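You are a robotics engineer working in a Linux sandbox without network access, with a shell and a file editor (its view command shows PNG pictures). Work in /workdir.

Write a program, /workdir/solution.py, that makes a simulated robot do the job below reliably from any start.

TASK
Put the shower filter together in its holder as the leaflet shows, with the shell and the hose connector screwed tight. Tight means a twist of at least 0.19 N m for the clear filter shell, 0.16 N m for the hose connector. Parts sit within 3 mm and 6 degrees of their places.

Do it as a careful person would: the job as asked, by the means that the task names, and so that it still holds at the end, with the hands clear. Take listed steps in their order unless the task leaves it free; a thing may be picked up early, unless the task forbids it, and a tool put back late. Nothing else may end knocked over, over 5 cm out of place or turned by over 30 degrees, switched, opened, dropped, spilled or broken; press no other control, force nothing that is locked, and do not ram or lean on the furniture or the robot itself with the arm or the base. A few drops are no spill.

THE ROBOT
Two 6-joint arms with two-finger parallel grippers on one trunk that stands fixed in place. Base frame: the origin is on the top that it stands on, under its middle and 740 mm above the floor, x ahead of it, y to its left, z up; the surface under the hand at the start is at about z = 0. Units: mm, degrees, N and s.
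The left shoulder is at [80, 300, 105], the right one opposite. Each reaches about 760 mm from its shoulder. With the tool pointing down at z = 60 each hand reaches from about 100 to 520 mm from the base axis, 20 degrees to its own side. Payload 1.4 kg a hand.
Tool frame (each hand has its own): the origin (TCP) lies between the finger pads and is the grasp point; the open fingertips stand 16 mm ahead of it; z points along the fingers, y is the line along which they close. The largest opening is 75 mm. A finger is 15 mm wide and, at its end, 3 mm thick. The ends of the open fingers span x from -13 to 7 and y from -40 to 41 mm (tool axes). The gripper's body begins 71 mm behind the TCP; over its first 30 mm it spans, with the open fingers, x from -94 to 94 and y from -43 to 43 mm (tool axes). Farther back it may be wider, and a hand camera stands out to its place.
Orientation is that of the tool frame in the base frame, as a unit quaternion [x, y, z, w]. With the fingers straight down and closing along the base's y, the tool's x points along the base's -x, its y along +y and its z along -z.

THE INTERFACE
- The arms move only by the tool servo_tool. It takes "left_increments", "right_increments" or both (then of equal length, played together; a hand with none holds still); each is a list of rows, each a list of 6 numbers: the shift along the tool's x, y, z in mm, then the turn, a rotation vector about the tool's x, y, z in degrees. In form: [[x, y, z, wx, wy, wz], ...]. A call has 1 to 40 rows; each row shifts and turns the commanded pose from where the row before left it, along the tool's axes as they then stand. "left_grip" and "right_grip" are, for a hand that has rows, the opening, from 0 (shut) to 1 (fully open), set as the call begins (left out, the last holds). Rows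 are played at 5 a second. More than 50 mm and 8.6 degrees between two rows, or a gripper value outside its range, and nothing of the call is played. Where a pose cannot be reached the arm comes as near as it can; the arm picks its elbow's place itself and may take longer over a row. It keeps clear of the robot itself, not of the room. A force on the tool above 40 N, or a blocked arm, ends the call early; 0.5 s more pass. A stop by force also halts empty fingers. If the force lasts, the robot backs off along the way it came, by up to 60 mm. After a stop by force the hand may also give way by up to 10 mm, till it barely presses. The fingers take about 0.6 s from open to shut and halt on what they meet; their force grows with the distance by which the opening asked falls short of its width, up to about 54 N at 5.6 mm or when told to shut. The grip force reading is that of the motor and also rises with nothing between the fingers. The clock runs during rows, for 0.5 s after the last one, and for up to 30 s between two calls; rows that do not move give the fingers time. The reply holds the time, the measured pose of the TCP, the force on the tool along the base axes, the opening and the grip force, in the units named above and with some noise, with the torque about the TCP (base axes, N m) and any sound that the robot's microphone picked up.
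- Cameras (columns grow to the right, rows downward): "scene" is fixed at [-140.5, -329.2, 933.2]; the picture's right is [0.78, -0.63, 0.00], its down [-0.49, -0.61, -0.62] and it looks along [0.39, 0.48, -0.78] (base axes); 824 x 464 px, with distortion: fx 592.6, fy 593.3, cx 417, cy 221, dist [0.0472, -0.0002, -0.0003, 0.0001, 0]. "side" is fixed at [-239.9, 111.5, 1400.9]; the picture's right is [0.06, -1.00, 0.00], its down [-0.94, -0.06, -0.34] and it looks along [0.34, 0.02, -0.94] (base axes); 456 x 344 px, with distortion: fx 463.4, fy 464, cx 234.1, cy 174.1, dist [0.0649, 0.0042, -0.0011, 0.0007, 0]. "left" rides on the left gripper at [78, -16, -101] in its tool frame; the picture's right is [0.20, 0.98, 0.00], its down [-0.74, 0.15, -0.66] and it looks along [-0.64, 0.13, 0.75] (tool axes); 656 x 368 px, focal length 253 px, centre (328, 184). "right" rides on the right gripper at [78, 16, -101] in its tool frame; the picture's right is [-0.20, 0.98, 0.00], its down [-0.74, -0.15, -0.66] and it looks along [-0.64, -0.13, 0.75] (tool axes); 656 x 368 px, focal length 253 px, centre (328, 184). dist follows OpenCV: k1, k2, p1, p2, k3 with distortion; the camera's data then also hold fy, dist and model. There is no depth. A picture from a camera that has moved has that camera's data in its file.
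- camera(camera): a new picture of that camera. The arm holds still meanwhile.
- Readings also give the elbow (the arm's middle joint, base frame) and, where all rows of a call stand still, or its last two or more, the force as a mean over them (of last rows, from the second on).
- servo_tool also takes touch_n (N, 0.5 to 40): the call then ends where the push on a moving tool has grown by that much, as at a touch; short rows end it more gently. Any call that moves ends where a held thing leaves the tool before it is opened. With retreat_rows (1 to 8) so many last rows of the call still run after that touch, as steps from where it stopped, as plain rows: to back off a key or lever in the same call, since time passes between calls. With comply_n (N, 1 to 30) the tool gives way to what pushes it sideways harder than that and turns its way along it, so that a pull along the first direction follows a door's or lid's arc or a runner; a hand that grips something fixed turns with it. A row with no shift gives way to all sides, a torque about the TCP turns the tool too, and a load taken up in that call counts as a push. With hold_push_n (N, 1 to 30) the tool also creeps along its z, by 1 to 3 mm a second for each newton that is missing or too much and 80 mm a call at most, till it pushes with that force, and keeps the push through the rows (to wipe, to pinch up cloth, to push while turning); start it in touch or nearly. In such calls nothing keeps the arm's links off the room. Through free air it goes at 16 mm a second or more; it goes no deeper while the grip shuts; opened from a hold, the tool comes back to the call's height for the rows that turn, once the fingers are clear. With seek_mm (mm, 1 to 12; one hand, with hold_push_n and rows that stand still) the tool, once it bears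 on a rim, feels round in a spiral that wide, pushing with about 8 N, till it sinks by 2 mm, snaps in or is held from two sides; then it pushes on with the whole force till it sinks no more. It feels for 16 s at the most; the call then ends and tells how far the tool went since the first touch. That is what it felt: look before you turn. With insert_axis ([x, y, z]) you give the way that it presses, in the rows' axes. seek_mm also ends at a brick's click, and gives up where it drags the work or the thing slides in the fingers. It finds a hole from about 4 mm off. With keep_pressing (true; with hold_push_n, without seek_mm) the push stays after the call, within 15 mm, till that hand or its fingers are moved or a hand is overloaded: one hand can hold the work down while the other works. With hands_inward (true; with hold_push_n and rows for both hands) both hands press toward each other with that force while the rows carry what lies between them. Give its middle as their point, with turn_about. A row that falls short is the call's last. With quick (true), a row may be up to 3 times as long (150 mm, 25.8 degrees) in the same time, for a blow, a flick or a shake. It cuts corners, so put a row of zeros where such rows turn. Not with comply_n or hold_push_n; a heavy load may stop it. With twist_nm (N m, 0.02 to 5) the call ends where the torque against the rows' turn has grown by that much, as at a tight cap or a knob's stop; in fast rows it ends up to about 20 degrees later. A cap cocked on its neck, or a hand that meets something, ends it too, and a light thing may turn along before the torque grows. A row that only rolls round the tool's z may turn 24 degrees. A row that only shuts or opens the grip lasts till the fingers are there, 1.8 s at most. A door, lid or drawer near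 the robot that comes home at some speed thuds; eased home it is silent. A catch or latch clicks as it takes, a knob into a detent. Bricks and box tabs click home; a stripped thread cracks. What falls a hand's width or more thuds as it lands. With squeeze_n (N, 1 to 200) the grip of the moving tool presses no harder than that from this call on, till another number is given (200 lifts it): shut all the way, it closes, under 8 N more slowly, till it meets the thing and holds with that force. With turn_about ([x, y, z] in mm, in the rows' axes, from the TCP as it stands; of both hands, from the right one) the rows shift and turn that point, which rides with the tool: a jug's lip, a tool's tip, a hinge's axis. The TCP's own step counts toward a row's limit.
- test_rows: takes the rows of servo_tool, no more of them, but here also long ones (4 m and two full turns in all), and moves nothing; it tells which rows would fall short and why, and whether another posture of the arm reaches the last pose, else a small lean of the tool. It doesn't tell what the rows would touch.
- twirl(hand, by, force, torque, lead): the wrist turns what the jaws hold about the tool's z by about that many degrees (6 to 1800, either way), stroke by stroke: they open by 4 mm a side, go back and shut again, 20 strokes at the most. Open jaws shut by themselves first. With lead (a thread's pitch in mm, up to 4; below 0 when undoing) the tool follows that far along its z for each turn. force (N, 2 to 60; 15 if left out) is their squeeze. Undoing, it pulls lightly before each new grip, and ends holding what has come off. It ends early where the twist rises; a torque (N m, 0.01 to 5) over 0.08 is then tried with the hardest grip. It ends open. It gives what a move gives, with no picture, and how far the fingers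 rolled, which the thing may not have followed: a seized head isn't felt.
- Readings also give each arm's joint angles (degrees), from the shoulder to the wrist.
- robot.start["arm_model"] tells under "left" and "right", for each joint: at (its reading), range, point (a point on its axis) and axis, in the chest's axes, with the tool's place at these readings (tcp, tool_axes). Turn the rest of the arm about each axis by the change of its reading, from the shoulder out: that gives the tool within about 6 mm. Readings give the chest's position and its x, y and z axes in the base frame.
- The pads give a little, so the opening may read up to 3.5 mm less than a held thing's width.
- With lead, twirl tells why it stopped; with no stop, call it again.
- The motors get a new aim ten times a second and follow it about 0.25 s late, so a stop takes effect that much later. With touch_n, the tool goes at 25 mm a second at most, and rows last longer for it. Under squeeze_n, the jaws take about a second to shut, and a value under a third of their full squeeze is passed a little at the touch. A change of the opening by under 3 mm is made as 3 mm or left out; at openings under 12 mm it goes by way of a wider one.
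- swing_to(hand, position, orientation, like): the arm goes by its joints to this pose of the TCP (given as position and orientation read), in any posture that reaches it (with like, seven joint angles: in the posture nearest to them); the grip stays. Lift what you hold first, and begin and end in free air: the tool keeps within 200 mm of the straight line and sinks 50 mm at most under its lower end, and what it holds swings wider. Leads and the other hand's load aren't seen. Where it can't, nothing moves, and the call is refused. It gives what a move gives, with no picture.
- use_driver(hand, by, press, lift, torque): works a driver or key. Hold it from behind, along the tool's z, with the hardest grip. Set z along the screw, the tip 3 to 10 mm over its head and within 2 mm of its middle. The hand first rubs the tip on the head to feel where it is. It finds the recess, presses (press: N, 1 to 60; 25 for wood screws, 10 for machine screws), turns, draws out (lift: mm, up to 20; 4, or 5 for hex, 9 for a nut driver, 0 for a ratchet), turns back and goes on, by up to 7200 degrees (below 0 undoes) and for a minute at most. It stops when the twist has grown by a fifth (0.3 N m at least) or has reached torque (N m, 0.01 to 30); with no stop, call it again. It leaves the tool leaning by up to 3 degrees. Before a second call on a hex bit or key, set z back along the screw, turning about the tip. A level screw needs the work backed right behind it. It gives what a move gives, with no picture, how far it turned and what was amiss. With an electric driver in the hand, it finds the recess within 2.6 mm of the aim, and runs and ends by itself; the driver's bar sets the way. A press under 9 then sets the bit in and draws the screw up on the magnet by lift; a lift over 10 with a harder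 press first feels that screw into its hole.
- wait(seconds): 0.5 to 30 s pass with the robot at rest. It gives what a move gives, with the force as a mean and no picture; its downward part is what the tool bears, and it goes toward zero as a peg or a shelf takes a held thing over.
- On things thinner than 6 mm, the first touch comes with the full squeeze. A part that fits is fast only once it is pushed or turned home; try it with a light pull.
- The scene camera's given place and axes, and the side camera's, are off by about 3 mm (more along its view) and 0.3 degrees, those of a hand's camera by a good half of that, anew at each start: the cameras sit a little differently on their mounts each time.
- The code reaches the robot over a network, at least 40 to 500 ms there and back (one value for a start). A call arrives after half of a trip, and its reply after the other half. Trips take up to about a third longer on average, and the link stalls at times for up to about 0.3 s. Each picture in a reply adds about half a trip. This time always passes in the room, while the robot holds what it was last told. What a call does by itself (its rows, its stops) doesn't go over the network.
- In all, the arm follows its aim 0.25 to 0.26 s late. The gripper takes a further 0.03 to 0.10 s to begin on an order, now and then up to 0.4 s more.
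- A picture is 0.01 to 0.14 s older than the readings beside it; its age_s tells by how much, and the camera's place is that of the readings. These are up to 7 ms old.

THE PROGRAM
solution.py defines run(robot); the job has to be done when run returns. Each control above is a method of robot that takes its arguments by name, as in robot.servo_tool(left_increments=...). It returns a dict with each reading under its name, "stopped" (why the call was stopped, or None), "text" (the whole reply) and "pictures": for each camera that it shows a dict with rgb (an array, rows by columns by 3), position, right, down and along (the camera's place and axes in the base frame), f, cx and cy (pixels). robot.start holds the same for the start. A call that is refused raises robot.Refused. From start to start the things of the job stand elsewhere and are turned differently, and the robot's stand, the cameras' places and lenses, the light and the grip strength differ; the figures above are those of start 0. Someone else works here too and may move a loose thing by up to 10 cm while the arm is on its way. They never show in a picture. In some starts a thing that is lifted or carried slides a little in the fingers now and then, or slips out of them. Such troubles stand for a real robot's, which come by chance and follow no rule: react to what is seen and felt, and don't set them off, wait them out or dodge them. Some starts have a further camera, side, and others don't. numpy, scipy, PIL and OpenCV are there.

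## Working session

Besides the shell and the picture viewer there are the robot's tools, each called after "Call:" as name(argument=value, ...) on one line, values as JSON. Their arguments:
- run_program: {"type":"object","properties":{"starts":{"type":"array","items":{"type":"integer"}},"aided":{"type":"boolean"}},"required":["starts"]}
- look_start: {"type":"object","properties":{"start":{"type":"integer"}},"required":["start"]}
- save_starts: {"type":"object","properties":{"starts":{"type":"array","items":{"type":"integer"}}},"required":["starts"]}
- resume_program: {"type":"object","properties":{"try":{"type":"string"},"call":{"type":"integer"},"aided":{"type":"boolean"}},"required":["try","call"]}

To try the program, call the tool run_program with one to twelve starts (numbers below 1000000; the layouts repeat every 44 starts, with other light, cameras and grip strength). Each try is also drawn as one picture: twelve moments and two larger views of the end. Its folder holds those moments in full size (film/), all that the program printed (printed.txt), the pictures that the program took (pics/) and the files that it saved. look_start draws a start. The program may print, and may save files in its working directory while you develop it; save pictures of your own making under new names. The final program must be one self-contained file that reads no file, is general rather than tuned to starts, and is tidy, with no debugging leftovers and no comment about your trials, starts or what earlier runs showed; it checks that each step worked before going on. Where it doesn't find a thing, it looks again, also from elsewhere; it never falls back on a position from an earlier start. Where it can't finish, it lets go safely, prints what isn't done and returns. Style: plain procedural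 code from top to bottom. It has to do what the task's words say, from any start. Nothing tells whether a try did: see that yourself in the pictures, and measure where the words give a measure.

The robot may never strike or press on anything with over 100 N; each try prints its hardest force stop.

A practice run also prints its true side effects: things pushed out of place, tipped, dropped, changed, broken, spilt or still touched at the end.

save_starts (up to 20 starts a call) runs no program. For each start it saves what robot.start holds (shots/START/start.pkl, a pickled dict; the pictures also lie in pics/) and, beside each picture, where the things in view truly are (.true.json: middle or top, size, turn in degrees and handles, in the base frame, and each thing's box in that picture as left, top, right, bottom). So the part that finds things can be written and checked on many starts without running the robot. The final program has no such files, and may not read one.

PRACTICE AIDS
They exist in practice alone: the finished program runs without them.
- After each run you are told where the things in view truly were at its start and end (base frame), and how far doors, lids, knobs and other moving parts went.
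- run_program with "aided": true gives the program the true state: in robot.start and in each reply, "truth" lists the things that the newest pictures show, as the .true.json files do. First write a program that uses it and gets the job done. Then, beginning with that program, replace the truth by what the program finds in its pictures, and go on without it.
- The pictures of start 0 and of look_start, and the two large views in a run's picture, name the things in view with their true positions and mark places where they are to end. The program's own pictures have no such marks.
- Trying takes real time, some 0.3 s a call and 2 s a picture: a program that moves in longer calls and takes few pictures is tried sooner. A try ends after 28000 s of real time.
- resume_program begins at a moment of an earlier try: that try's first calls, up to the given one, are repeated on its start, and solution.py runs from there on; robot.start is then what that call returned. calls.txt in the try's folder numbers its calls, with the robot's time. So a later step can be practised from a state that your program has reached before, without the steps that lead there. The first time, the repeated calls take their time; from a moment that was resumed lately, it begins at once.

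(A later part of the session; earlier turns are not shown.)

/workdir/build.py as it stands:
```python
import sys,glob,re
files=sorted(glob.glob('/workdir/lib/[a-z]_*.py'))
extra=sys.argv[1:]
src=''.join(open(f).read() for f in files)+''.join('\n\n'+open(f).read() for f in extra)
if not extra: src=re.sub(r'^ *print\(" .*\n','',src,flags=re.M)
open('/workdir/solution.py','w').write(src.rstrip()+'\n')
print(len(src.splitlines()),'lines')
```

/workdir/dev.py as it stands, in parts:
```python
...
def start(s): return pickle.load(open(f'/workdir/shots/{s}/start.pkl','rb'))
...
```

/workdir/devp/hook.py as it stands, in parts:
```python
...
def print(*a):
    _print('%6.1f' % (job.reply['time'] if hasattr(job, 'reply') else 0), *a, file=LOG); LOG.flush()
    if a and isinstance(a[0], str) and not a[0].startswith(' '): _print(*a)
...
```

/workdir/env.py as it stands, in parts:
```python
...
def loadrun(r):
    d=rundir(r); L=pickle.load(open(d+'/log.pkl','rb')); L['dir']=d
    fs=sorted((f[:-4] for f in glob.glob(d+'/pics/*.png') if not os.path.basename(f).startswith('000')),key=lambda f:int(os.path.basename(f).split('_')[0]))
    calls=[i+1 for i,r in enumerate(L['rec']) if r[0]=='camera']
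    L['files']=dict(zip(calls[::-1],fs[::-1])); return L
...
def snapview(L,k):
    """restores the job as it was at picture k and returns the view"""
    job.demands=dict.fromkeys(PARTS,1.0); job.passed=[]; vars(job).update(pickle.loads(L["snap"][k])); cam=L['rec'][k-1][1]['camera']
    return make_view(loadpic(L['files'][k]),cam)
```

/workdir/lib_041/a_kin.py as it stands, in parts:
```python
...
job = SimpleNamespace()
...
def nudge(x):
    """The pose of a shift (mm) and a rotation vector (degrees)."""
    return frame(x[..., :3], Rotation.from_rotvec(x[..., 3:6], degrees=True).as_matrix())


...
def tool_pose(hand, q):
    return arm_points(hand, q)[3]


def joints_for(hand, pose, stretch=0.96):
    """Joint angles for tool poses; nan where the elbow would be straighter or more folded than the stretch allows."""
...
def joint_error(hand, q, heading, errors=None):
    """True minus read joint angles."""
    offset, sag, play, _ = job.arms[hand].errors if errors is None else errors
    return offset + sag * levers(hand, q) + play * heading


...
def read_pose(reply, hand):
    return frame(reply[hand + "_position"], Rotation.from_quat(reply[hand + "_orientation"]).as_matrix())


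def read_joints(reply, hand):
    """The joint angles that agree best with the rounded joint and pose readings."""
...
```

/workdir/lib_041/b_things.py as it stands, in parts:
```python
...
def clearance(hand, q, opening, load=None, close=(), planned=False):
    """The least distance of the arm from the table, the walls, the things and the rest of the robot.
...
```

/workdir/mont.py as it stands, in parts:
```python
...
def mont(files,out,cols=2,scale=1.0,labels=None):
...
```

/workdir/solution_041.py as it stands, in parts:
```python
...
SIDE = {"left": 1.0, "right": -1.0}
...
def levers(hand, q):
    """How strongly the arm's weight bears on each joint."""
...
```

```bash
cd /workdir && python3 - <<'E'
from env import *
import cv2,glob,json
a=['221_left','225_right','229_right','233_right','256_left','259_scene','260_side','262_left','264_left','272_right','277_right','294_right','303_left','305_left','308_left']
mont([cv2.resize(cv2.imread('runs/042_start500050/pics/%s.png'%n),(492,276)) for n in a],'v/a.png',3,labels=a)
for n in a:
    j=json.load(open('runs/042_start500050/pics/%s.json'%n)); print(n,j.get('position'),j.get('along'))
E
sed -n 195,275p runs/042_start500050/calls.txt | tr '\n' ';'; cat devp/x4.py; cat devp/wrap.py | head -70
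```

```text
221_left [197.8, 130.8, 267.2] [0.6779, 0.3385, -0.6526]
225_right [126.5, 183.6, 159.7] [0.6226, 0.7547, -0.2068]
229_right [213.0, 165.6, 83.8] [0.0324, 0.9953, 0.0911]
233_right [206.4, 204.7, 51.0] [0.0247, 0.9958, 0.088]
256_left [195.0, 126.9, 267.0] [0.6833, 0.3312, -0.6506]
259_scene [-230.3, -394.4, 787.1] [0.474, 0.5338, -0.7003]
260_side [-123.7, 25.7, 1351.8] [0.2666, 0.0105, -0.9637]
262_left [128.3, 242.5, 238.3] [0.6257, 0.3909, -0.675]
264_left [165.2, 227.3, 208.4] [0.4295, 0.4758, -0.7676]
272_right [215.2, 131.4, 85.5] [0.0732, 0.9935, 0.0874]
277_right [205.4, 170.1, 47.3] [0.0663, 0.9939, 0.0876]
294_right [154.4, 16.6, 214.0] [0.0193, -0.0824, -0.9964]
303_left [196.2, 130.8, 264.8] [0.6785, 0.3383, -0.6521]
305_left [70.4, 60.4, 227.0] [0.7312, -0.1828, -0.6572]
308_left [98.5, 137.0, 173.7] [0.3875, -0.8087, -0.4426]
195 504.1 s camera;196 506.2 s servo_tool;197 508.4 s servo_tool;198 511.0 s servo_tool;199 513.3 s servo_tool;200 515.7 s servo_tool;201 517.9 s servo_tool;202 520.3 s servo_tool;203 522.9 s servo_tool;204 525.1 s servo_tool;205 527.4 s servo_tool;206 529.9 s servo_tool;207 532.3 s servo_tool;208 533.6 s swing_to;209 536.5 s servo_tool;210 538.9 s servo_tool;211 540.1 s swing_to;212 549.0 s servo_tool;213 550.8 s servo_tool;214 551.8 s swing_to;215 557.3 s servo_tool;216 557.5 s camera;217 563.7 s servo_tool;218 564.0 s camera;219 564.4 s camera;220 569.3 s servo_tool;221 569.6 s camera;222 572.6 s servo_tool;223 572.9 s camera;224 578.6 s servo_tool;225 579.6 s swing_to;226 588.4 s servo_tool;227 590.2 s servo_tool;228 592.6 s servo_tool;229 594.8 s servo_tool;230 595.1 s camera;231 597.1 s servo_tool;232 598.7 s servo_tool;233 600.9 s servo_tool;234 603.5 s servo_tool;235 603.8 s camera;236 605.8 s servo_tool;237 608.0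 s servo_tool;238 610.1 s servo_tool;239 612.7 s servo_tool;240 614.9 s servo_tool;241 616.5 s servo_tool;242 618.7 s servo_tool;243 620.4 s servo_tool;244 622.5 s servo_tool;245 624.8 s servo_tool;246 627.2 s servo_tool;247 629.6 s servo_tool;248 630.9 s swing_to;249 639.8 s servo_tool;250 643.6 s servo_tool;251 643.9 s camera;252 646.1 s servo_tool;253 648.7 s servo_tool;254 650.5 s servo_tool;255 652.9 s servo_tool;256 661.4 s servo_tool;257 662.4 s swing_to;258 667.8 s servo_tool;259 668.1 s camera;260 672.2 s servo_tool;261 672.5 s camera;262 676.9 s servo_tool;263 678.5 s servo_tool;264 678.7 s camera;265 680.6 s servo_tool;266 683.4 s servo_tool;267 683.7 s camera;268 686.2 s servo_tool;269 688.4 s servo_tool;270 690.6 s servo_tool;271 692.6 s servo_tool;272 692.9 s camera;273 699.1 s servo_tool;274 699.4 s camera;275 702.0 s servo_tool;def run(robot):
    def then():
        for _ in range(3):
            if 'shell' in job.seated: break
            if not attempt(fetch, 'shell'): attempt(recover)
        print('seated', job.seated)
    resume(robot, '039_start500024', CALL, then)
CALL = 159
_run = run
_detect = detect
def detect(name, views):
    p, sc = _detect(name, views)
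    print('  detect', name, 'pic', NPIC[0], [v.camera for v in views], '%.2f' % sc, None if p is None else (middle_of(name, p).round(), p[:3, 2].round(1)), [(t['centre'], t['tilt']) for n, t in TRUTH.items() if NAMES.get(n, n) == name])
    return p, sc
def _traced(f):
    def g(*a, **k):
        print('  >>', f.__name__, [x for x in a if isinstance(x, (str, bool))], 'call', len(REC))
        return f(*a, **k)
    return g
for _n in 'take put_down seat screw recover find inspect review_stack learn_arm let_go'.split(): globals()[_n] = _traced(globals()[_n])
def run(robot):
    w = Wrap(robot)
    try: _run(w)
    except Exception: print(traceback.format_exc()[-1200:])
    print('  errors', {h: a.errors[0].round(1) for h, a in job.arms.items()}, job.things.get('holder', np.eye(4))[:3, 3], job.shift[:3, 3])
    pickle.dump(dict(snap=SNAP, rec=REC, fits=FITS, start={k: v for k, v in robot.start.items() if k != 'pictures'}), open('log.pkl', 'wb'))
PATIENCE = 4
def save_state():
    os.makedirs('state', exist_ok=True)
    open('state/%d.pkl' % (len(REC) + BASE), 'wb').write(slim())
BASE = 0
def _saving(f):
    def g(*a, **k):
        save_state(); print('  STATE', len(REC) + BASE, a)
        return f(*a, **k)
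    return g
_assemble = assemble
_recover = recover
def recover():
    _recover()
    if len(job.troubles) > 12: job.troubles += ['x'] * PATIENCE
fetch = _saving(fetch); screw = _saving(screw); seat = _saving(seat)
def resume(robot, rundir, call, then):
    global BASE
    BASE = call
    vars(job).update(pickle.load(open('/workdir/runs/%s/state/%d.pkl' % (rundir, call), 'rb')))
    job.robot = Wrap(robot); job.reply = dict(robot.start); job.reply.setdefault('time', 0)
    try: then()
    except Exception: print(traceback.format_exc()[-1200:])
    pickle.dump(dict(snap=SNAP, rec=REC, fits=FITS), open('log.pkl', 'wb'))
```

View /workdir/v/a.png

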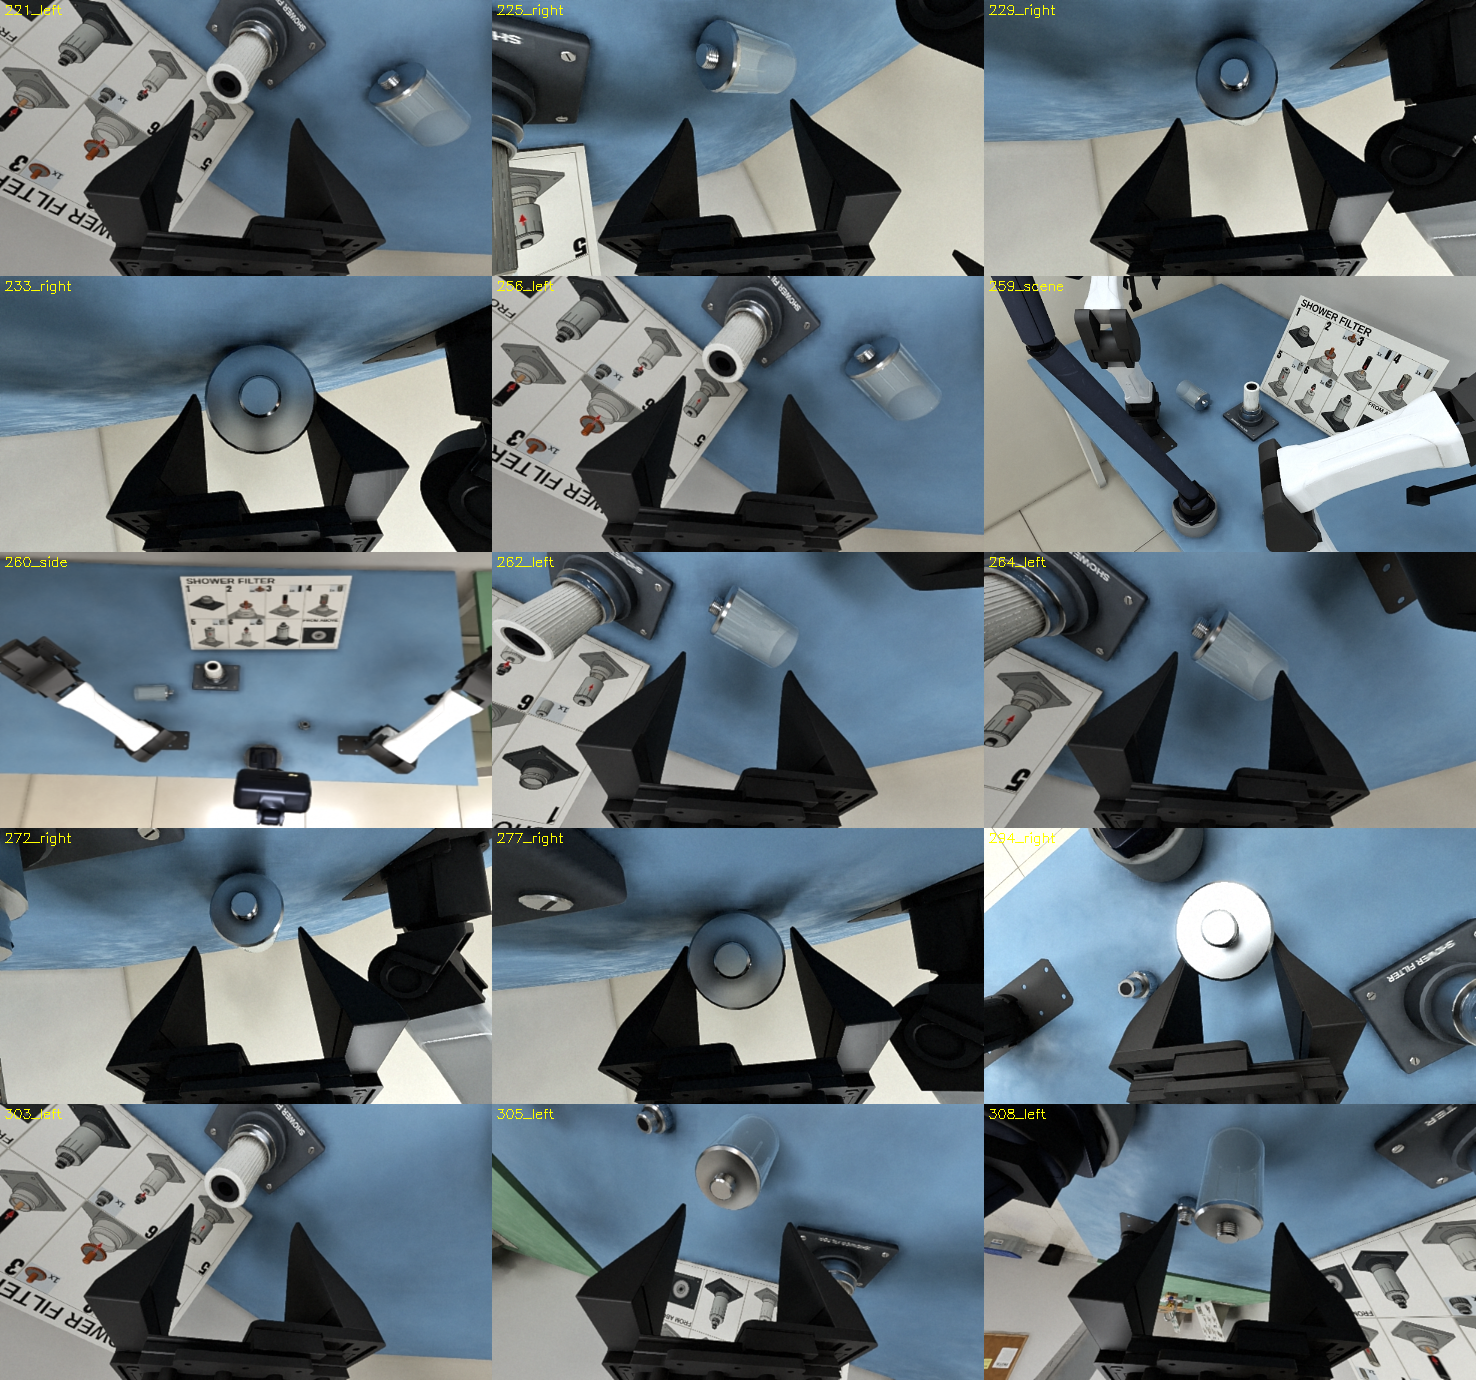

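```bash
cd /workdir && python3 build.py devp/hook.py devp/wrap.py && grep -n -B8 -A6 "blocked" runs/022_start1/log.txt | head -60
```

```text
2051 lines
943-1102.7   fit 511 pic 452 right fit_on_table shell sup 0.05 122 [ 0.2  0.9  1.  -6.9 -0.  -0. ] at [166.2 -58.4  29.4]
944-1102.7   fit 512 pic 452 right fit_leaning shell sup 0.13 113 [-37.8   3.1  16.1  -1.5  27.9   0. ] at [161.2 -42.7  67.2]
945-1102.7    guess [0.4  0.36 0.12] [155.   1.  44.] [-0.1  0.9 -0.5]
946-1102.7   fit 513 pic 452 right fit_on_table shell sup 0.04 159 [-1.1  1.3 -8.1  5.  -0.1  0. ] at [166.4  46.3  30.7]
947-1102.7   fit 514 pic 452 right fit_leaning shell sup 0.10 155 [  8.6  -7.6   4.5  -0.8 -30.6   0. ] at [158.4  42.4  22. ]
948-1102.7    guess [0.39 0.15 0.08] [155.  -1.  48.] [-0.1 -0.9  0.5]
949-1110.4   detect shell pic 454 ['right'] 0.46 (array([529., 559.,  30.]), array([ 1., -0.,  0.])) [([150.0, -50.0, 51.0], 0)]
950-1110.4   >> inspect ['shell', 'left'] call 454
951:1120.0   REPLY 456 stopped in row 17 (left hand): the arm was blocked; the commanded pose is now the measured one ["left joints allow a turn about the tool's z of: [180.0, -60.0]", 'the left forearm leant on something, up to 19 N', 'stops so far: 1', 'stopped in row 17 (left hand): the arm was blocked; the commanded pose is now the measured one']
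952:1124.2 Trouble: stopped in row 17 (left hand): the arm was blocked; the commanded pose is now the measured one
953-1124.2   >> recover [] call 456
954-1133.6   >> review_stack [] call 459
955-1133.6   fit 515 pic 459 right sight_holder holder sup 0.42 222 [-2.6  1.6 -0.4  0.2  0.2  0.4] at [ 304.1 -151.    -0.4]
956-1133.6   fit 516 pic 459 right see_seated sleeve sup 0.31 90 [-1.1  0.7 -0.7  0.   0.   0. ] at [ 306.3 -151.4   54.3]
957-1133.6    review sleeve 0.31 0.77 -0.7064963553149894
958-1133.6   STATE 459 ('shell',)
```

Call:
run_program(starts=[500050], aided=true)

```text
start 500050: the program ran to its end; ended at 1123 s after 416 calls; force stops 0; side effects: none; picture: runs/043_start500050/film.png
truly, at the start (base frame, mm): filter strainer middle [351.0, 33.0, 14.0], turned -34.0 degrees; carbon core middle [239.0, 119.0, 38.0], turned 13.0 degrees; pleated sleeve middle [311.0, -132.0, 38.0], turned 94.0 degrees; clear filter shell middle [217.0, 321.0, 29.0], turned 96.0 degrees; hose connector middle [125.0, -109.0, 18.0], turned -84.0 degrees; leaflet middle [517.0, 12.0, 133.0], turned -88.0 degrees
truly, at the end (base frame, mm): filter strainer middle [303.0, 140.0, 64.0], turned 45.0 degrees; carbon core middle [303.0, 140.0, 93.0], turned -13.0 degrees; pleated sleeve middle [304.0, 140.0, 93.0], turned 122.0 degrees; clear filter shell middle [302.0, 140.0, 101.0], turned 140.0 degrees; hose connector middle [302.0, 140.0, 158.0], turned -12.0 degrees
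Trouble: stopped in row 4 (right hand): the arm was blocked; the commanded pose is now the measured one
The filter is together and screwed tight.
```

```bash
cd /workdir && cp solution_041.py solution.py && grep -n "REPLY\|Trouble" runs/043_start500050/log.txt; grep -v "fit \|guess" runs/043_start500050/log.txt | grep -B22 -A22 "blocked" | cut -c1-330 | head -90
```

```text
424: 424.9   REPLY 160 stopped in row 4 (right hand): the arm was blocked; the commanded pose is now the measured one ["right joints allow a turn about the tool's z of: [130.0, -100.0]", 'stops so far: 1', 'stopped in row 4 (right hand): the arm was blocked; the commanded pose is now the measured one']
425: 427.0 Trouble: stopped in row 4 (right hand): the arm was blocked; the commanded pose is now the measured one
531: 657.9   REPLY 245 stopped in row 31 (left hand): the torque grew by the amount asked; the commanded pose is now the measured one ["left joints allow a turn about the tool's z of: [50.0, -190.0]", 'stops so far: 1', 'stopped in row 31 (left hand): the torque grew by the amount asked; the commanded pose is now the measured one']
560: 753.0   REPLY 282 stopped in row 13 (left hand): the torque grew by the amount asked; the commanded pose is now the measured one ["left joints allow a turn about the tool's z of: [150.0, -100.0]", 'stops so far: 1', 'stopped in row 13 (left hand): the torque grew by the amount asked; the commanded pose is now the measured one']
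696:1075.6   REPLY 395 stopped in row 20 (left hand): the torque grew by the amount asked; the commanded pose is now the measured one ["left joints allow a turn about the tool's z of: [110.0, -140.0]", 'stops so far: 1', 'stopped in row 20 (left hand): the torque grew by the amount asked; the commanded pose is now the measured one']
 371.3    trimmed [ 0.28 -0.21 -0.49]
 371.3    off [-1.13  0.31 -0.01] tilt [-1.1  1.5]
 376.5    trimmed [0.15 0.1  0.41]
 376.5    off [-0.32 -0.28  0.46] tilt [-1.4  1.6]
 380.1    dip [308.1 132.3 123.6] 122.0 [-0.75, 0.39, 0.02]
 382.7    dip [308.3 132.  117.9] 118.0 [-1.04, 0.56, -0.42]
 385.5    low [0.1 0.4 1.5] 93.9 [1.38, -0.88, 1.19]
 388.3    low [ 0.7  0.7 -0.4] 70.0 [0.34, -0.43, 0.73]
 388.3    off [-0.33  1.22  2.51] tilt [-0. -0.]
 392.2    trimmed [-0.35  0.49  1.93]
 392.2    off [-0.13  0.67  1.96] tilt [-1.2  0.8]
 395.6    dip [308.  132.3  56.1] 52.0 [-2.12, 1.43, 4.62]
 397.4    low [ 1.1 -1.5  6.4] 50.0 [0.96, -0.52, 3.24]
 397.4   >> let_go ['left'] call 151
 404.8   >> review_stack [] call 155
 404.8    review sleeve 0.38 0.85 -0.624818443328742
 404.8   STATE 155 ('shell',)
 404.8   >> inspect ['shell', 'right'] call 155
 420.2    see_part connector 0.0 0.0
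 420.2   detect shell pic 158 ['right'] 0.48 (array([232., 334.,  29.]), array([-0.1, -1. ,  0. ])) [([217.0, 321.0, 29.0], 90)]
 420.2  plan shell right -40 False 83 lying
 420.2   >> take ['shell'] call 158
 424.9   REPLY 160 stopped in row 4 (right hand): the arm was blocked; the commanded pose is now the measured one ["right joints allow a turn about the tool's z of: [130.0, -100.0]", 'stops so far: 1', 'stopped in row 4 (right hand): the arm was blocked; the commanded pose is now the measured one']
 427.0 Trouble: stopped in row 4 (right hand): the arm was blocked; the commanded pose is now the measured one
 427.0   >> recover [] call 160
 444.5   >> review_stack [] call 166
 444.5    review sleeve 0.37 0.85 -0.6231389976915622
 444.5   STATE 166 ('shell',)
 444.5   >> inspect ['shell', 'left'] call 166
 449.9    see_part connector 0.0 0.0
 449.9   detect shell pic 168 ['left'] 0.58 (array([225., 320.,  29.]), array([ 0.1, -1. ,  0. ])) [([217.0, 321.0, 29.0], 90)]
 449.9  plan shell left 70 False 122 lying
 449.9   >> take ['shell'] call 168
 461.8    settle 1.6
 461.8    see_part shell 0.77 0.31
 464.0    settle 2.2
 469.0    see_part shell 0.75 0.37
 469.0    settle 0.5
 473.6   >> put_down ['left'] call 178
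 491.8    dip [446.7 399.3  -2.6] -7.000000000000007 [-1.24, -0.9, 1.28]
 491.8   >> let_go ['left'] call 183
 495.9   STATE 185 ('shell',)
 495.9   >> inspect ['shell', 'left'] call 185
 501.0    see_part connector 0.0 0.0
 501.0   detect shell pic 187 ['left'] 0.55 (array([447., 399.,  50.]), array([0., 0., 1.])) [([436.0, 412.0, 51.0], 0)]
 501.0  plan shell left 25 True 6 upright
```

```bash
cd /workdir && cat > blk.py <<'E'
from env import *
np.set_printoptions(suppress=True,linewidth=200)
L=loadrun('043_start500050')
v=snapview(L,158); arm=job.arms['right']
print('errors',arm.errors.round(2)); print('drag',arm.drag.round(2))
pose=tool_pose('right',arm.aim)
for c in range(159,165):
    k,kw,out=L['rec'][c-1]
    print('---',c,k,[ (x,kw[x]) for x in kw if 'incr' not in x])
    if 'right_increments' in kw:
        for row in kw['right_increments']:
            pose=pose@nudge(np.array(row)); q=joints_for('right',pose,1.0)
            print('   cmd',pose[:3,3].round(0),q.round(1), 'clr %.0f'%clearance('right',(q+joint_error('right',q,np.zeros(6)))[None],75.)[0])
    if 'text' in out:
        print('\n'.join(l for l in out['text'].split('\n') if not l.startswith(('left','chest'))))
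        if 'right_position' in out: print('read q',read_joints(out,'right').round(1))
        if out.get('stopped'): pose=read_pose(out,'right')
E
python3 blk.py | head -130
```

```text
errors [[-2.29  1.11 -0.1   3.51 -0.44  2.  ]
 [-0.    0.3  -0.22  0.56 -0.34 -0.13]
 [-0.15 -0.17 -0.03 -0.05 -0.03 -0.06]
 [ 0.13  0.05 -0.35  0.08  0.14  0.1 ]]
drag [[ 0.47  1.42  0.83  1.05  0.73  0.83]
 [-0.55 -0.66 -1.62 -0.32 -0.96 -0.69]]
--- 159 servo_tool [('right_grip', 1.0)]
   cmd [213. 278. 127.] [ 72.1  44.6 -37.6 -52.6   5.  -23.1] clr 29
   cmd [214. 280. 122.] [ 71.9  44.5 -36.  -54.8   6.7 -18.7] clr 30
   cmd [215. 282. 118.] [ 71.8  44.4 -34.4 -57.1   8.5 -14.3] clr 32
   cmd [215. 284. 114.] [ 71.6  44.3 -32.8 -59.4  10.3 -10. ] clr 33
   cmd [216. 285. 110.] [ 71.4  44.2 -31.2 -61.7  12.   -5.6] clr 29
   cmd [217. 287. 106.] [ 71.2  44.1 -29.6 -63.9  13.8  -1.2] clr 24
   cmd [218. 289. 102.] [ 71.   43.9 -28.  -66.2  15.6   3.1] clr 20
   cmd [219. 290.  98.] [ 70.8  43.8 -26.4 -68.5  17.3   7.5] clr 16
   cmd [220. 292.  95.] [ 70.6  43.7 -24.9 -70.8  19.1  11.9] clr 11
   cmd [220. 294.  92.] [ 70.4  43.6 -23.3 -73.1  20.9  16.2] clr 7
   cmd [220. 294.  92.] [ 70.4  43.6 -23.3 -73.1  20.9  16.2] clr 7
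   cmd [220. 294.  92.] [ 70.4  43.6 -23.3 -73.1  20.9  16.2] clr 7
   cmd [220. 294.  92.] [ 70.4  43.6 -23.3 -73.1  20.9  16.2] clr 7
time: 424.9
right_position: [217.6, 291.9, 71.6]
right_orientation: [0.663, -0.602, -0.332, -0.297]
right_contact_force: [0.3, 3.1, -0.5]
right_mean force: [0.78, 3.27, -0.18]
right_ft_torque: [-0.04, -0.02, -0.09]
right_grip_width: 75.0
right_finger_force: 0.1
right_joint angles: [70.8, 45.5, 0.0, 66.3, 18.0, 70.2, -15.4]
right_elbow: [128.0, -103.1, 289.9]
right joints allow a turn about the tool's z of: [130.0, -100.0]
read q [ 70.8  45.5 -23.7 -72.   19.8  15.4]
--- 160 servo_tool []
   cmd [208. 306. 119.] [ 71.8  42.9 -25.8 -73.5  21.   15.5] clr 32
   cmd [208. 306. 119.] [ 71.8  42.9 -25.8 -73.5  21.   15.5] clr 32
   cmd [208. 306. 119.] [ 71.8  42.9 -25.8 -73.5  21.   15.5] clr 32
   cmd [208. 306. 119.] [ 71.8  42.9 -25.8 -73.5  21.   15.5] clr 32
time: 427.0
right_position: [214.1, 298.5, 82.9]
right_orientation: [0.663, -0.592, -0.34, -0.307]
right_contact_force: [0.3, -0.5, -0.3]
right_mean force: [0.45, 0.22, -1.34]
right_ft_torque: [-0.02, 0.02, -0.01]
right_grip_width: 75.0
right_finger_force: 0.0
right_joint angles: [71.3, 45.3, 0.0, 65.2, 17.5, 69.9, -15.3]
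right_elbow: [127.1, -103.0, 291.1]
right joints allow a turn about the tool's z of: [130.0, -100.0]
stops so far: 1
stopped in row 4 (right hand): the arm was blocked; the commanded pose is now the measured one
read q [ 71.3  45.3 -24.8 -72.5  20.1  15.3]
--- 161 swing_to [('hand', 'right'), ('position', [214.1, 298.5, 82.9]), ('like', [71.3, 45.3, 0.0, 65.2, 17.5, 69.9, -15.3]), ('orientation', [0.663, -0.592, -0.34, -0.307])]
time: 428.1
right_position: [214.5, 298.4, 82.8]
right_orientation: [0.663, -0.592, -0.341, -0.307]
right_contact_force: [0.4, -0.1, -0.5]
right_ft_torque: [-0.01, -0.04, 0.01]
right_grip_width: 75.0
right_finger_force: 0.0
right_joint angles: [71.2, 45.4, 0.0, 65.2, 17.5, 69.9, -15.3]
right_elbow: [127.1, -103.0, 291.1]
stops so far: 1
read q [ 71.2  45.4 -24.8 -72.5  20.1  15.3]
--- 162 servo_tool []
   cmd [213. 301. 128.] [ 71.8  43.5 -30.9 -66.3  19.   15.4] clr 30
   cmd [214. 297. 151.] [ 71.3  43.1 -35.3 -61.5  19.9  15.4] clr 28
   cmd [211. 276. 156.] [ 71.3  39.1 -31.5 -58.8  18.4  15.4] clr 33
   cmd [207. 260. 177.] [ 71.3  35.2 -30.  -56.   17.8  15.4] clr 46
   cmd [203. 243. 197.] [ 71.3  31.2 -28.5 -53.3  17.3  15.4] clr 65
   cmd [199. 224. 216.] [ 71.3  27.2 -27.  -50.5  16.7  15.4] clr 76
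   cmd [194. 205. 233.] [ 71.3  23.2 -25.5 -47.8  16.1  15.4] clr 82
   cmd [189. 184. 249.] [ 71.3  19.2 -24.  -45.   15.5  15.4] clr 89
   cmd [183. 163. 264.] [ 71.3  15.2 -22.5 -42.3  14.9  15.4] clr 98
   cmd [177. 141. 277.] [ 71.3  11.2 -21.  -39.5  14.4  15.4] clr 104
   cmd [171. 118. 289.] [ 71.4   7.2 -19.4 -36.8  13.8  15.4] clr 114
   cmd [165.  95. 299.] [ 71.4   3.2 -17.9 -34.   13.2  15.4] clr 126
   cmd [159.  71. 308.] [ 71.4  -0.8 -16.4 -31.3  12.6  15.4] clr 141
   cmd [153.  47. 316.] [ 71.4  -4.7 -14.9 -28.5  12.   15.4] clr 143
   cmd [146.  23. 322.] [ 71.4  -8.7 -13.4 -25.8  11.4  15.4] clr 139
   cmd [139.  -2. 326.] [ 71.4 -12.7 -11.9 -23.1  10.8  15.4] clr 130
   cmd [133. -26. 329.] [ 71.4 -16.7 -10.3 -20.3  10.3  15.4] clr 119
   cmd [126. -51. 330.] [ 71.4 -20.7  -8.8 -17.6   9.7  15.3] clr 108
   cmd [120. -76. 330.] [ 71.5 -24.7  -7.3 -14.8   9.1  15.3] clr 98
   cmd [135. -76. 332.] [ 68.1 -24.   -7.9 -15.3   8.8  14.5] clr 100
   cmd [150. -76. 333.] [ 64.7 -23.3  -8.4 -15.7   8.6  13.6] clr 101
   cmd [173. -88. 333.] [ 58.7 -23.3  -8.4 -15.7   8.   12.7] clr 101
   cmd [ 195. -101.  333.] [ 52.7 -23.3  -8.4 -15.7   7.5  11.8] clr 101
   cmd [ 216. -117.  333.] [ 46.7 -23.3  -8.4 -15.7   7.   10.9] clr 100
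   cmd [ 235. -135.  333.] [ 40.7 -23.3  -8.4 -15.7   6.5  10. ] clr 100
   cmd [ 251. -155.  333.] [ 34.7 -23.3  -8.4 -15.7   6.    9.1] clr 100
   cmd [ 266. -176.  333.] [ 28.8 -23.3  -8.4 -15.7   5.5   8.2] clr 100
   cmd [ 278. -199.  333.] [ 22.8 -23.3  -8.4 -15.7   4.9   7.2] clr 100
   cmd [ 287. -223.  333.] [ 16.8 -23.3  -8.4 -15.7   4.4   6.3] clr 100
   cmd [ 294. -248.  333.] [ 10.8 -23.3  -8.4 -15.7   3.9   5.4] clr 100
   cmd [ 298. -274.  333.] [  4.8 -23.3  -8.4 -15.7   3.4   4.5] clr 100
   cmd [ 300. -300.  333.] [ -1.3 -23.3  -8.4 -15.7   2.9   3.6] clr 100
   cmd [ 298. -325.  333.] [ -7.3 -23.3  -8.4 -15.7   2.4   2.7] clr 100
   cmd [ 294. -351.  333.] [-13.3 -23.4  -8.4 -15.7   1.9   1.8] clr 100
   cmd [ 287. -376.  333.] [-19.3 -23.4  -8.4 -15.7   1.4   0.9] clr 100
   cmd [ 278. -400.  333.] [-25.3 -23.4  -8.4 -15.7   0.9  -0. ] clr 101
   cmd [ 266. -423.  333.] [-31.3 -23.4  -8.4 -15.7   0.4  -0.9] clr 101
   cmd [ 251. -444.  333.] [-37.3 -23.4  -8.4 -15.7  -0.1  -1.8] clr 101
   cmd [ 235. -464.  333.] [-43.3 -23.4  -8.4 -15.7  -0.6  -2.8] clr 102
   cmd [ 235. -464.  333.] [-43.3 -23.4  -8.4 -15.7  -0.6  -2.8] clr 102
time: 436.9
right_position: [237.3, -462.2, 329.4]
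right_orientation: [0.349, 0.849, -0.139, 0.372]
right_contact_force: [0.8, 0.4, 0.4]
right_ft_torque: [0.0, 0.03, 0.05]
right_grip_width: 75.0
right_finger_force: 0.0
right_joint angles: [-42.9, -23.0, 0.0, 81.9, 74.4, 89.8, 1.8]
right_elbow: [-1.0, -242.8, 347.9]
right joints allow a turn about the tool's z of: [120.0, -130.0]
stops so far: 1
read q [-42.9 -23.   -8.1 -15.6   0.2  -1.8]
--- 163 servo_tool []
   cmd [ 235. -464.  333.] [-43.3 -23.4  -8.4 -15.7  -0.6  -2.8] clr 102
   cmd [ 235. -464.  333.] [-43.3 -23.4  -8.4 -15.7  -0.6  -2.8] clr 102
time: 438.1
right_position: [237.3, -462.2, 329.4]
right_orientation: [0.349, 0.849, -0.137, 0.372]
right_contact_force: [0.2, 0.8, -0.5]
right_mean force: [0.82, 0.07, 0.14]
right_ft_torque: [0.01, 0.05, 0.03]
right_grip_width: 75.0
right_finger_force: 0.1
right_joint angles: [-43.0, -23.0, 0.0, 81.9, 74.4, 89.8, 1.9]
right_elbow: [-1.0, -242.8, 347.9]
right joints allow a turn about the tool's z of: [120.0, -130.0]
```

```bash
cd /workdir && cat > solution.py <<'E'
def run(robot):
    print("\n".join(l for l in robot.start.get("text", str(list(robot.start))).split("\n") if not l.startswith(("left", "chest"))))
E
```

```text
(no output)
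```

Call:
resume_program(try="042_start500050", call=206)

```text
start 500050: the program ran to its end; ended at 530 s after 0 calls; force stops 0; side effects: sf shell is still touched; picture: runs/044_start500050/film.png
truly, at the start (base frame, mm): filter strainer middle [351.0, 33.0, 14.0], turned -34.0 degrees; carbon core middle [239.0, 119.0, 38.0], turned 13.0 degrees; pleated sleeve middle [311.0, -132.0, 38.0], turned 94.0 degrees; clear filter shell middle [217.0, 321.0, 29.0], turned 96.0 degrees; hose connector middle [125.0, -109.0, 18.0], turned -84.0 degrees; leaflet middle [517.0, 12.0, 133.0], turned -88.0 degrees
truly, at the end (base frame, mm): filter strainer middle [302.0, 141.0, 64.0], turned -90.0 degrees; carbon core middle [302.0, 141.0, 93.0], turned -20.0 degrees; pleated sleeve middle [302.0, 141.0, 93.0], turned 129.0 degrees; clear filter shell middle [223.0, 322.0, 38.0], turned 177.0 degrees; hose connector middle [125.0, -109.0, 18.0], turned -84.0 degrees; leaflet middle [517.0, 12.0, 133.0], turned -88.0 degrees
time: 529.9
right_position: [209.5, 328.5, 63.1]
right_orientation: [0.662, -0.596, -0.335, -0.308]
right_contact_force: [-0.4, -0.2, -1.0]
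right_mean force: [0.01, -0.01, -2.06]
right_ft_torque: [0.04, 0.02, 0.02]
right_grip_width: 57.5
right_finger_force: 31.7
right_joint angles: [73.0, 54.1, 0.0, 53.9, 20.1, 72.0, -14.2]
right_elbow: [127.9, -77.1, 260.1]
right joints allow a turn about the tool's z of: [130.0, -30.0]
stops so far: 1
stopped in row 6 (right hand): the arm was blocked; the commanded pose is now the measured one
```

Call:
resume_program(try="042_start500050", call=246)

```text
start 500050: the program ran to its end; ended at 627 s after 0 calls; force stops 0; side effects: sf shell is still touched; picture: runs/045_start500050/film.png
truly, at the start (base frame, mm): filter strainer middle [351.0, 33.0, 14.0], turned -34.0 degrees; carbon core middle [239.0, 119.0, 38.0], turned 13.0 degrees; pleated sleeve middle [311.0, -132.0, 38.0], turned 94.0 degrees; clear filter shell middle [217.0, 321.0, 29.0], turned 96.0 degrees; hose connector middle [125.0, -109.0, 18.0], turned -84.0 degrees; leaflet middle [517.0, 12.0, 133.0], turned -88.0 degrees
truly, at the end (base frame, mm): carbon core middle [302.0, 141.0, 93.0], turned -20.0 degrees; pleated sleeve middle [302.0, 141.0, 93.0], turned 129.0 degrees; clear filter shell middle [225.0, 300.0, 40.0], turned 177.0 degrees; hose connector middle [125.0, -109.0, 18.0], turned -84.0 degrees; leaflet middle [517.0, 12.0, 133.0], turned -88.0 degrees
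time: 627.2
right_position: [213.1, 299.3, 75.1]
right_orientation: [0.649, -0.609, -0.336, -0.309]
right_contact_force: [-0.4, -0.1, -1.0]
right_mean force: [0.01, 0.11, -2.14]
right_ft_torque: [0.03, 0.02, 0.01]
right_grip_width: 57.0
right_finger_force: 35.5
right_joint angles: [71.7, 45.5, 0.0, 66.7, 15.7, 71.9, -13.0]
right_elbow: [124.9, -102.1, 290.1]
right joints allow a turn about the tool's z of: [130.0, -100.0]
stops so far: 2
stopped in row 6 (right hand): the arm was blocked; the commanded pose is now the measured one
```

```bash
cd /workdir && cp solution_041.py solution.py && cat > lag.py <<'E'
from env import *
np.set_printoptions(suppress=True,linewidth=200)
rows=[]
for d in sorted(glob.glob('runs/03[79]_start*')+glob.glob('runs/043*')):
    if not os.path.exists(d+'/log.pkl'): continue
    L=pickle.load(open(d+'/log.pkl','rb'))
    out=[]
    for k in sorted(L['snap']):
        S=pickle.loads(L['snap'][k]); cam=L['rec'][k-1][1]['camera']
        if cam not in SIDE: continue
        a=S['arms'][cam]
        if a.astray: continue
        lv=levers(cam,a.q)
        out.append([cam=='left',lv[1],lv[2],a.heading[1],a.heading[2],*(a.aim-a.q)[1:3],a.load is not None,a.q[1]])
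    o=np.array(out,float)
    s=d[5:]
    for h in (1,0):
        for way in (1,-1):
            m=(o[:,0]==h)&(o[:,3]==way)
            if m.sum()>=6 and np.ptp(o[m,1])>0.5:
                b,a0=np.polyfit(o[m,1]-1,o[m,5],1); s+='  %s%+d: %.2f %+.2f (n%d, max %.1f)'%('LR'[1-h],way,a0,b,m.sum(),o[m,1].max())
    print(s); rows.append(o)
o=np.vstack(rows)
for way in (1,-1):
    for lo in np.arange(0,2,0.25):
        m=(o[:,3]==way)&(o[:,1]>=lo)&(o[:,1]<lo+.25)
        if m.sum(): print(way,lo,m.sum(),np.percentile(o[m,5],[5,50,95]).round(2), 'q1',o[m,8].mean().round())
E
python3 lag.py
```

```text
037_start500012  L+1: 0.80 +0.67 (n22, max 1.3)  L-1: -0.50 -0.86 (n27, max 1.1)  R+1: 0.66 +0.18 (n16, max 1.2)  R-1: 0.27 +1.80 (n10, max 1.2)
037_start500013  L+1: 0.62 +0.29 (n32, max 1.4)  L-1: -0.46 +0.51 (n18, max 1.3)  R+1: 0.66 +0.55 (n16, max 1.3)
037_start500014  L+1: 0.84 +0.84 (n20, max 1.2)  L-1: -1.02 -0.60 (n15, max 1.2)  R+1: 0.79 +0.11 (n30, max 1.5)  R-1: -0.28 +0.19 (n33, max 1.5)
037_start500015  L+1: 0.74 +0.73 (n25, max 1.2)  L-1: -0.62 +0.06 (n25, max 1.1)  R+1: 1.00 +1.36 (n15, max 1.2)
037_start500016  L+1: 0.57 +0.84 (n37, max 1.5)  L-1: -0.35 +0.16 (n26, max 1.2)
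037_start500017  L+1: 0.92 +0.72 (n19, max 1.6)  L-1: -0.76 -0.50 (n17, max 1.3)  R+1: 0.84 +0.59 (n81, max 1.4)  R-1: -0.90 -1.07 (n63, max 1.2)
037_start500018  R+1: 0.63 +0.26 (n28, max 1.3)  R-1: -0.46 -0.33 (n39, max 1.3)
037_start500019  L+1: 0.74 +1.21 (n17, max 1.3)  L-1: -0.75 +0.50 (n16, max 1.2)  R+1: 0.51 +0.14 (n25, max 1.4)  R-1: -0.54 -0.20 (n24, max 1.3)
037_start500020  L+1: 0.68 +0.87 (n16, max 1.4)  R+1: 0.75 +0.28 (n32, max 1.4)  R-1: -0.41 +0.45 (n21, max 1.5)
037_start500021  L+1: 0.65 +0.85 (n34, max 1.4)  L-1: -0.64 -0.90 (n31, max 1.4)
037_start500022  L+1: 0.68 +0.63 (n30, max 1.5)  L-1: -0.51 -0.60 (n31, max 1.4)  R+1: 0.83 +1.35 (n6, max 1.2)
037_start500023  L+1: 0.82 +1.44 (n32, max 1.3)  L-1: -0.66 -0.75 (n28, max 1.3)  R+1: 1.04 +1.69 (n11, max 1.3)
039_start500017  L+1: 0.76 +0.04 (n8, max 1.4)  R+1: 0.80 +1.26 (n26, max 1.3)  R-1: -0.60 -0.56 (n32, max 1.2)
039_start500024  L+1: 0.61 +0.41 (n18, max 1.2)  L-1: -0.51 -1.38 (n14, max 1.1)  R+1: 0.53 +0.71 (n20, max 1.3)  R-1: -0.67 -0.08 (n16, max 1.2)
039_start500025  L+1: 0.37 +0.62 (n29, max 1.4)  L-1: -0.68 -0.29 (n21, max 1.4)  R+1: 0.96 +0.54 (n9, max 1.4)
039_start500026  L+1: 0.74 +0.68 (n35, max 1.5)  L-1: -0.44 -0.21 (n27, max 1.5)
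039_start500027  L+1: 0.89 +1.06 (n14, max 1.1)  L-1: -0.40 +0.47 (n16, max 1.1)  R+1: 0.81 +0.85 (n21, max 1.4)  R-1: -0.24 +0.41 (n23, max 1.1)
039_start500028  L+1: 0.83 +1.23 (n27, max 1.1)  L-1: -0.34 -0.01 (n30, max 0.9)  R+1: 0.59 +0.27 (n9, max 1.3)  R-1: -0.19 +0.22 (n8, max 1.2)
039_start500029  L+1: 0.84 +0.32 (n24, max 1.4)  L-1: -0.54 -0.04 (n26, max 1.4)  R+1: 0.89 +1.19 (n11, max 1.3)  R-1: -0.57 +0.39 (n7, max 1.2)
039_start500030  L+1: 0.81 +1.34 (n23, max 1.2)  L-1: -0.45 -0.25 (n18, max 1.1)  R+1: 0.36 +1.28 (n13, max 1.5)  R-1: -0.55 +1.14 (n13, max 1.3)
039_start500031  R+1: 0.53 +0.69 (n37, max 1.4)  R-1: -0.68 -0.69 (n27, max 1.3)
039_start500032  L+1: 0.86 +0.65 (n39, max 1.6)  L-1: -0.33 +0.51 (n35, max 1.5)  R+1: 0.35 +1.39 (n7, max 1.3)
039_start500033  L+1: 0.91 +1.24 (n14, max 1.3)  L-1: -0.50 -0.23 (n17, max 1.2)  R+1: 0.75 +0.38 (n20, max 1.4)  R-1: -0.66 -0.46 (n18, max 1.3)
039_start500034  L+1: 0.34 +0.52 (n21, max 1.4)  L-1: -0.66 -0.65 (n14, max 1.2)  R+1: 0.61 +0.35 (n14, max 1.4)  R-1: -0.60 -0.30 (n17, max 1.0)
043_start500050  L+1: 0.88 +1.01 (n30, max 1.5)  L-1: -0.38 -0.54 (n34, max 1.3)  R+1: 0.88 +1.69 (n6, max 1.5)
1 0.25 81 [-0.63  0.23  0.76] q1 -24.0
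1 0.5 164 [-0.38  0.58  1.08] q1 -10.0
1 0.75 343 [-0.28  0.73  1.26] q1 5.0
1 1.0 314 [-0.22  0.98  1.56] q1 20.0
1 1.25 130 [-1.22  1.13  1.73] q1 36.0
1 1.5 9 [-0.04  1.47  1.73] q1 53.0
-1 0.0 8 [-1.24 -0.38  0.3 ] q1 -39.0
-1 0.25 68 [-1.02 -0.54  0.5 ] q1 -27.0
-1 0.5 221 [-1.1  -0.6   0.67] q1 -11.0
-1 0.75 360 [-1.45 -0.52  0.95] q1 4.0
-1 1.0 217 [-1.89 -0.42  1.08] q1 19.0
-1 1.25 42 [-1.97 -1.31  1.27] q1 35.0
-1 1.5 1 [0.24 0.24 0.24] q1 54.0
```

```bash
cd /workdir && md5sum solution.py runs/041_start500035/solution.py
```

```text
35ce2aa41405d34b66a920ad69cdb66b  solution.py
35ce2aa41405d34b66a920ad69cdb66b  runs/041_start500035/solution.py
```

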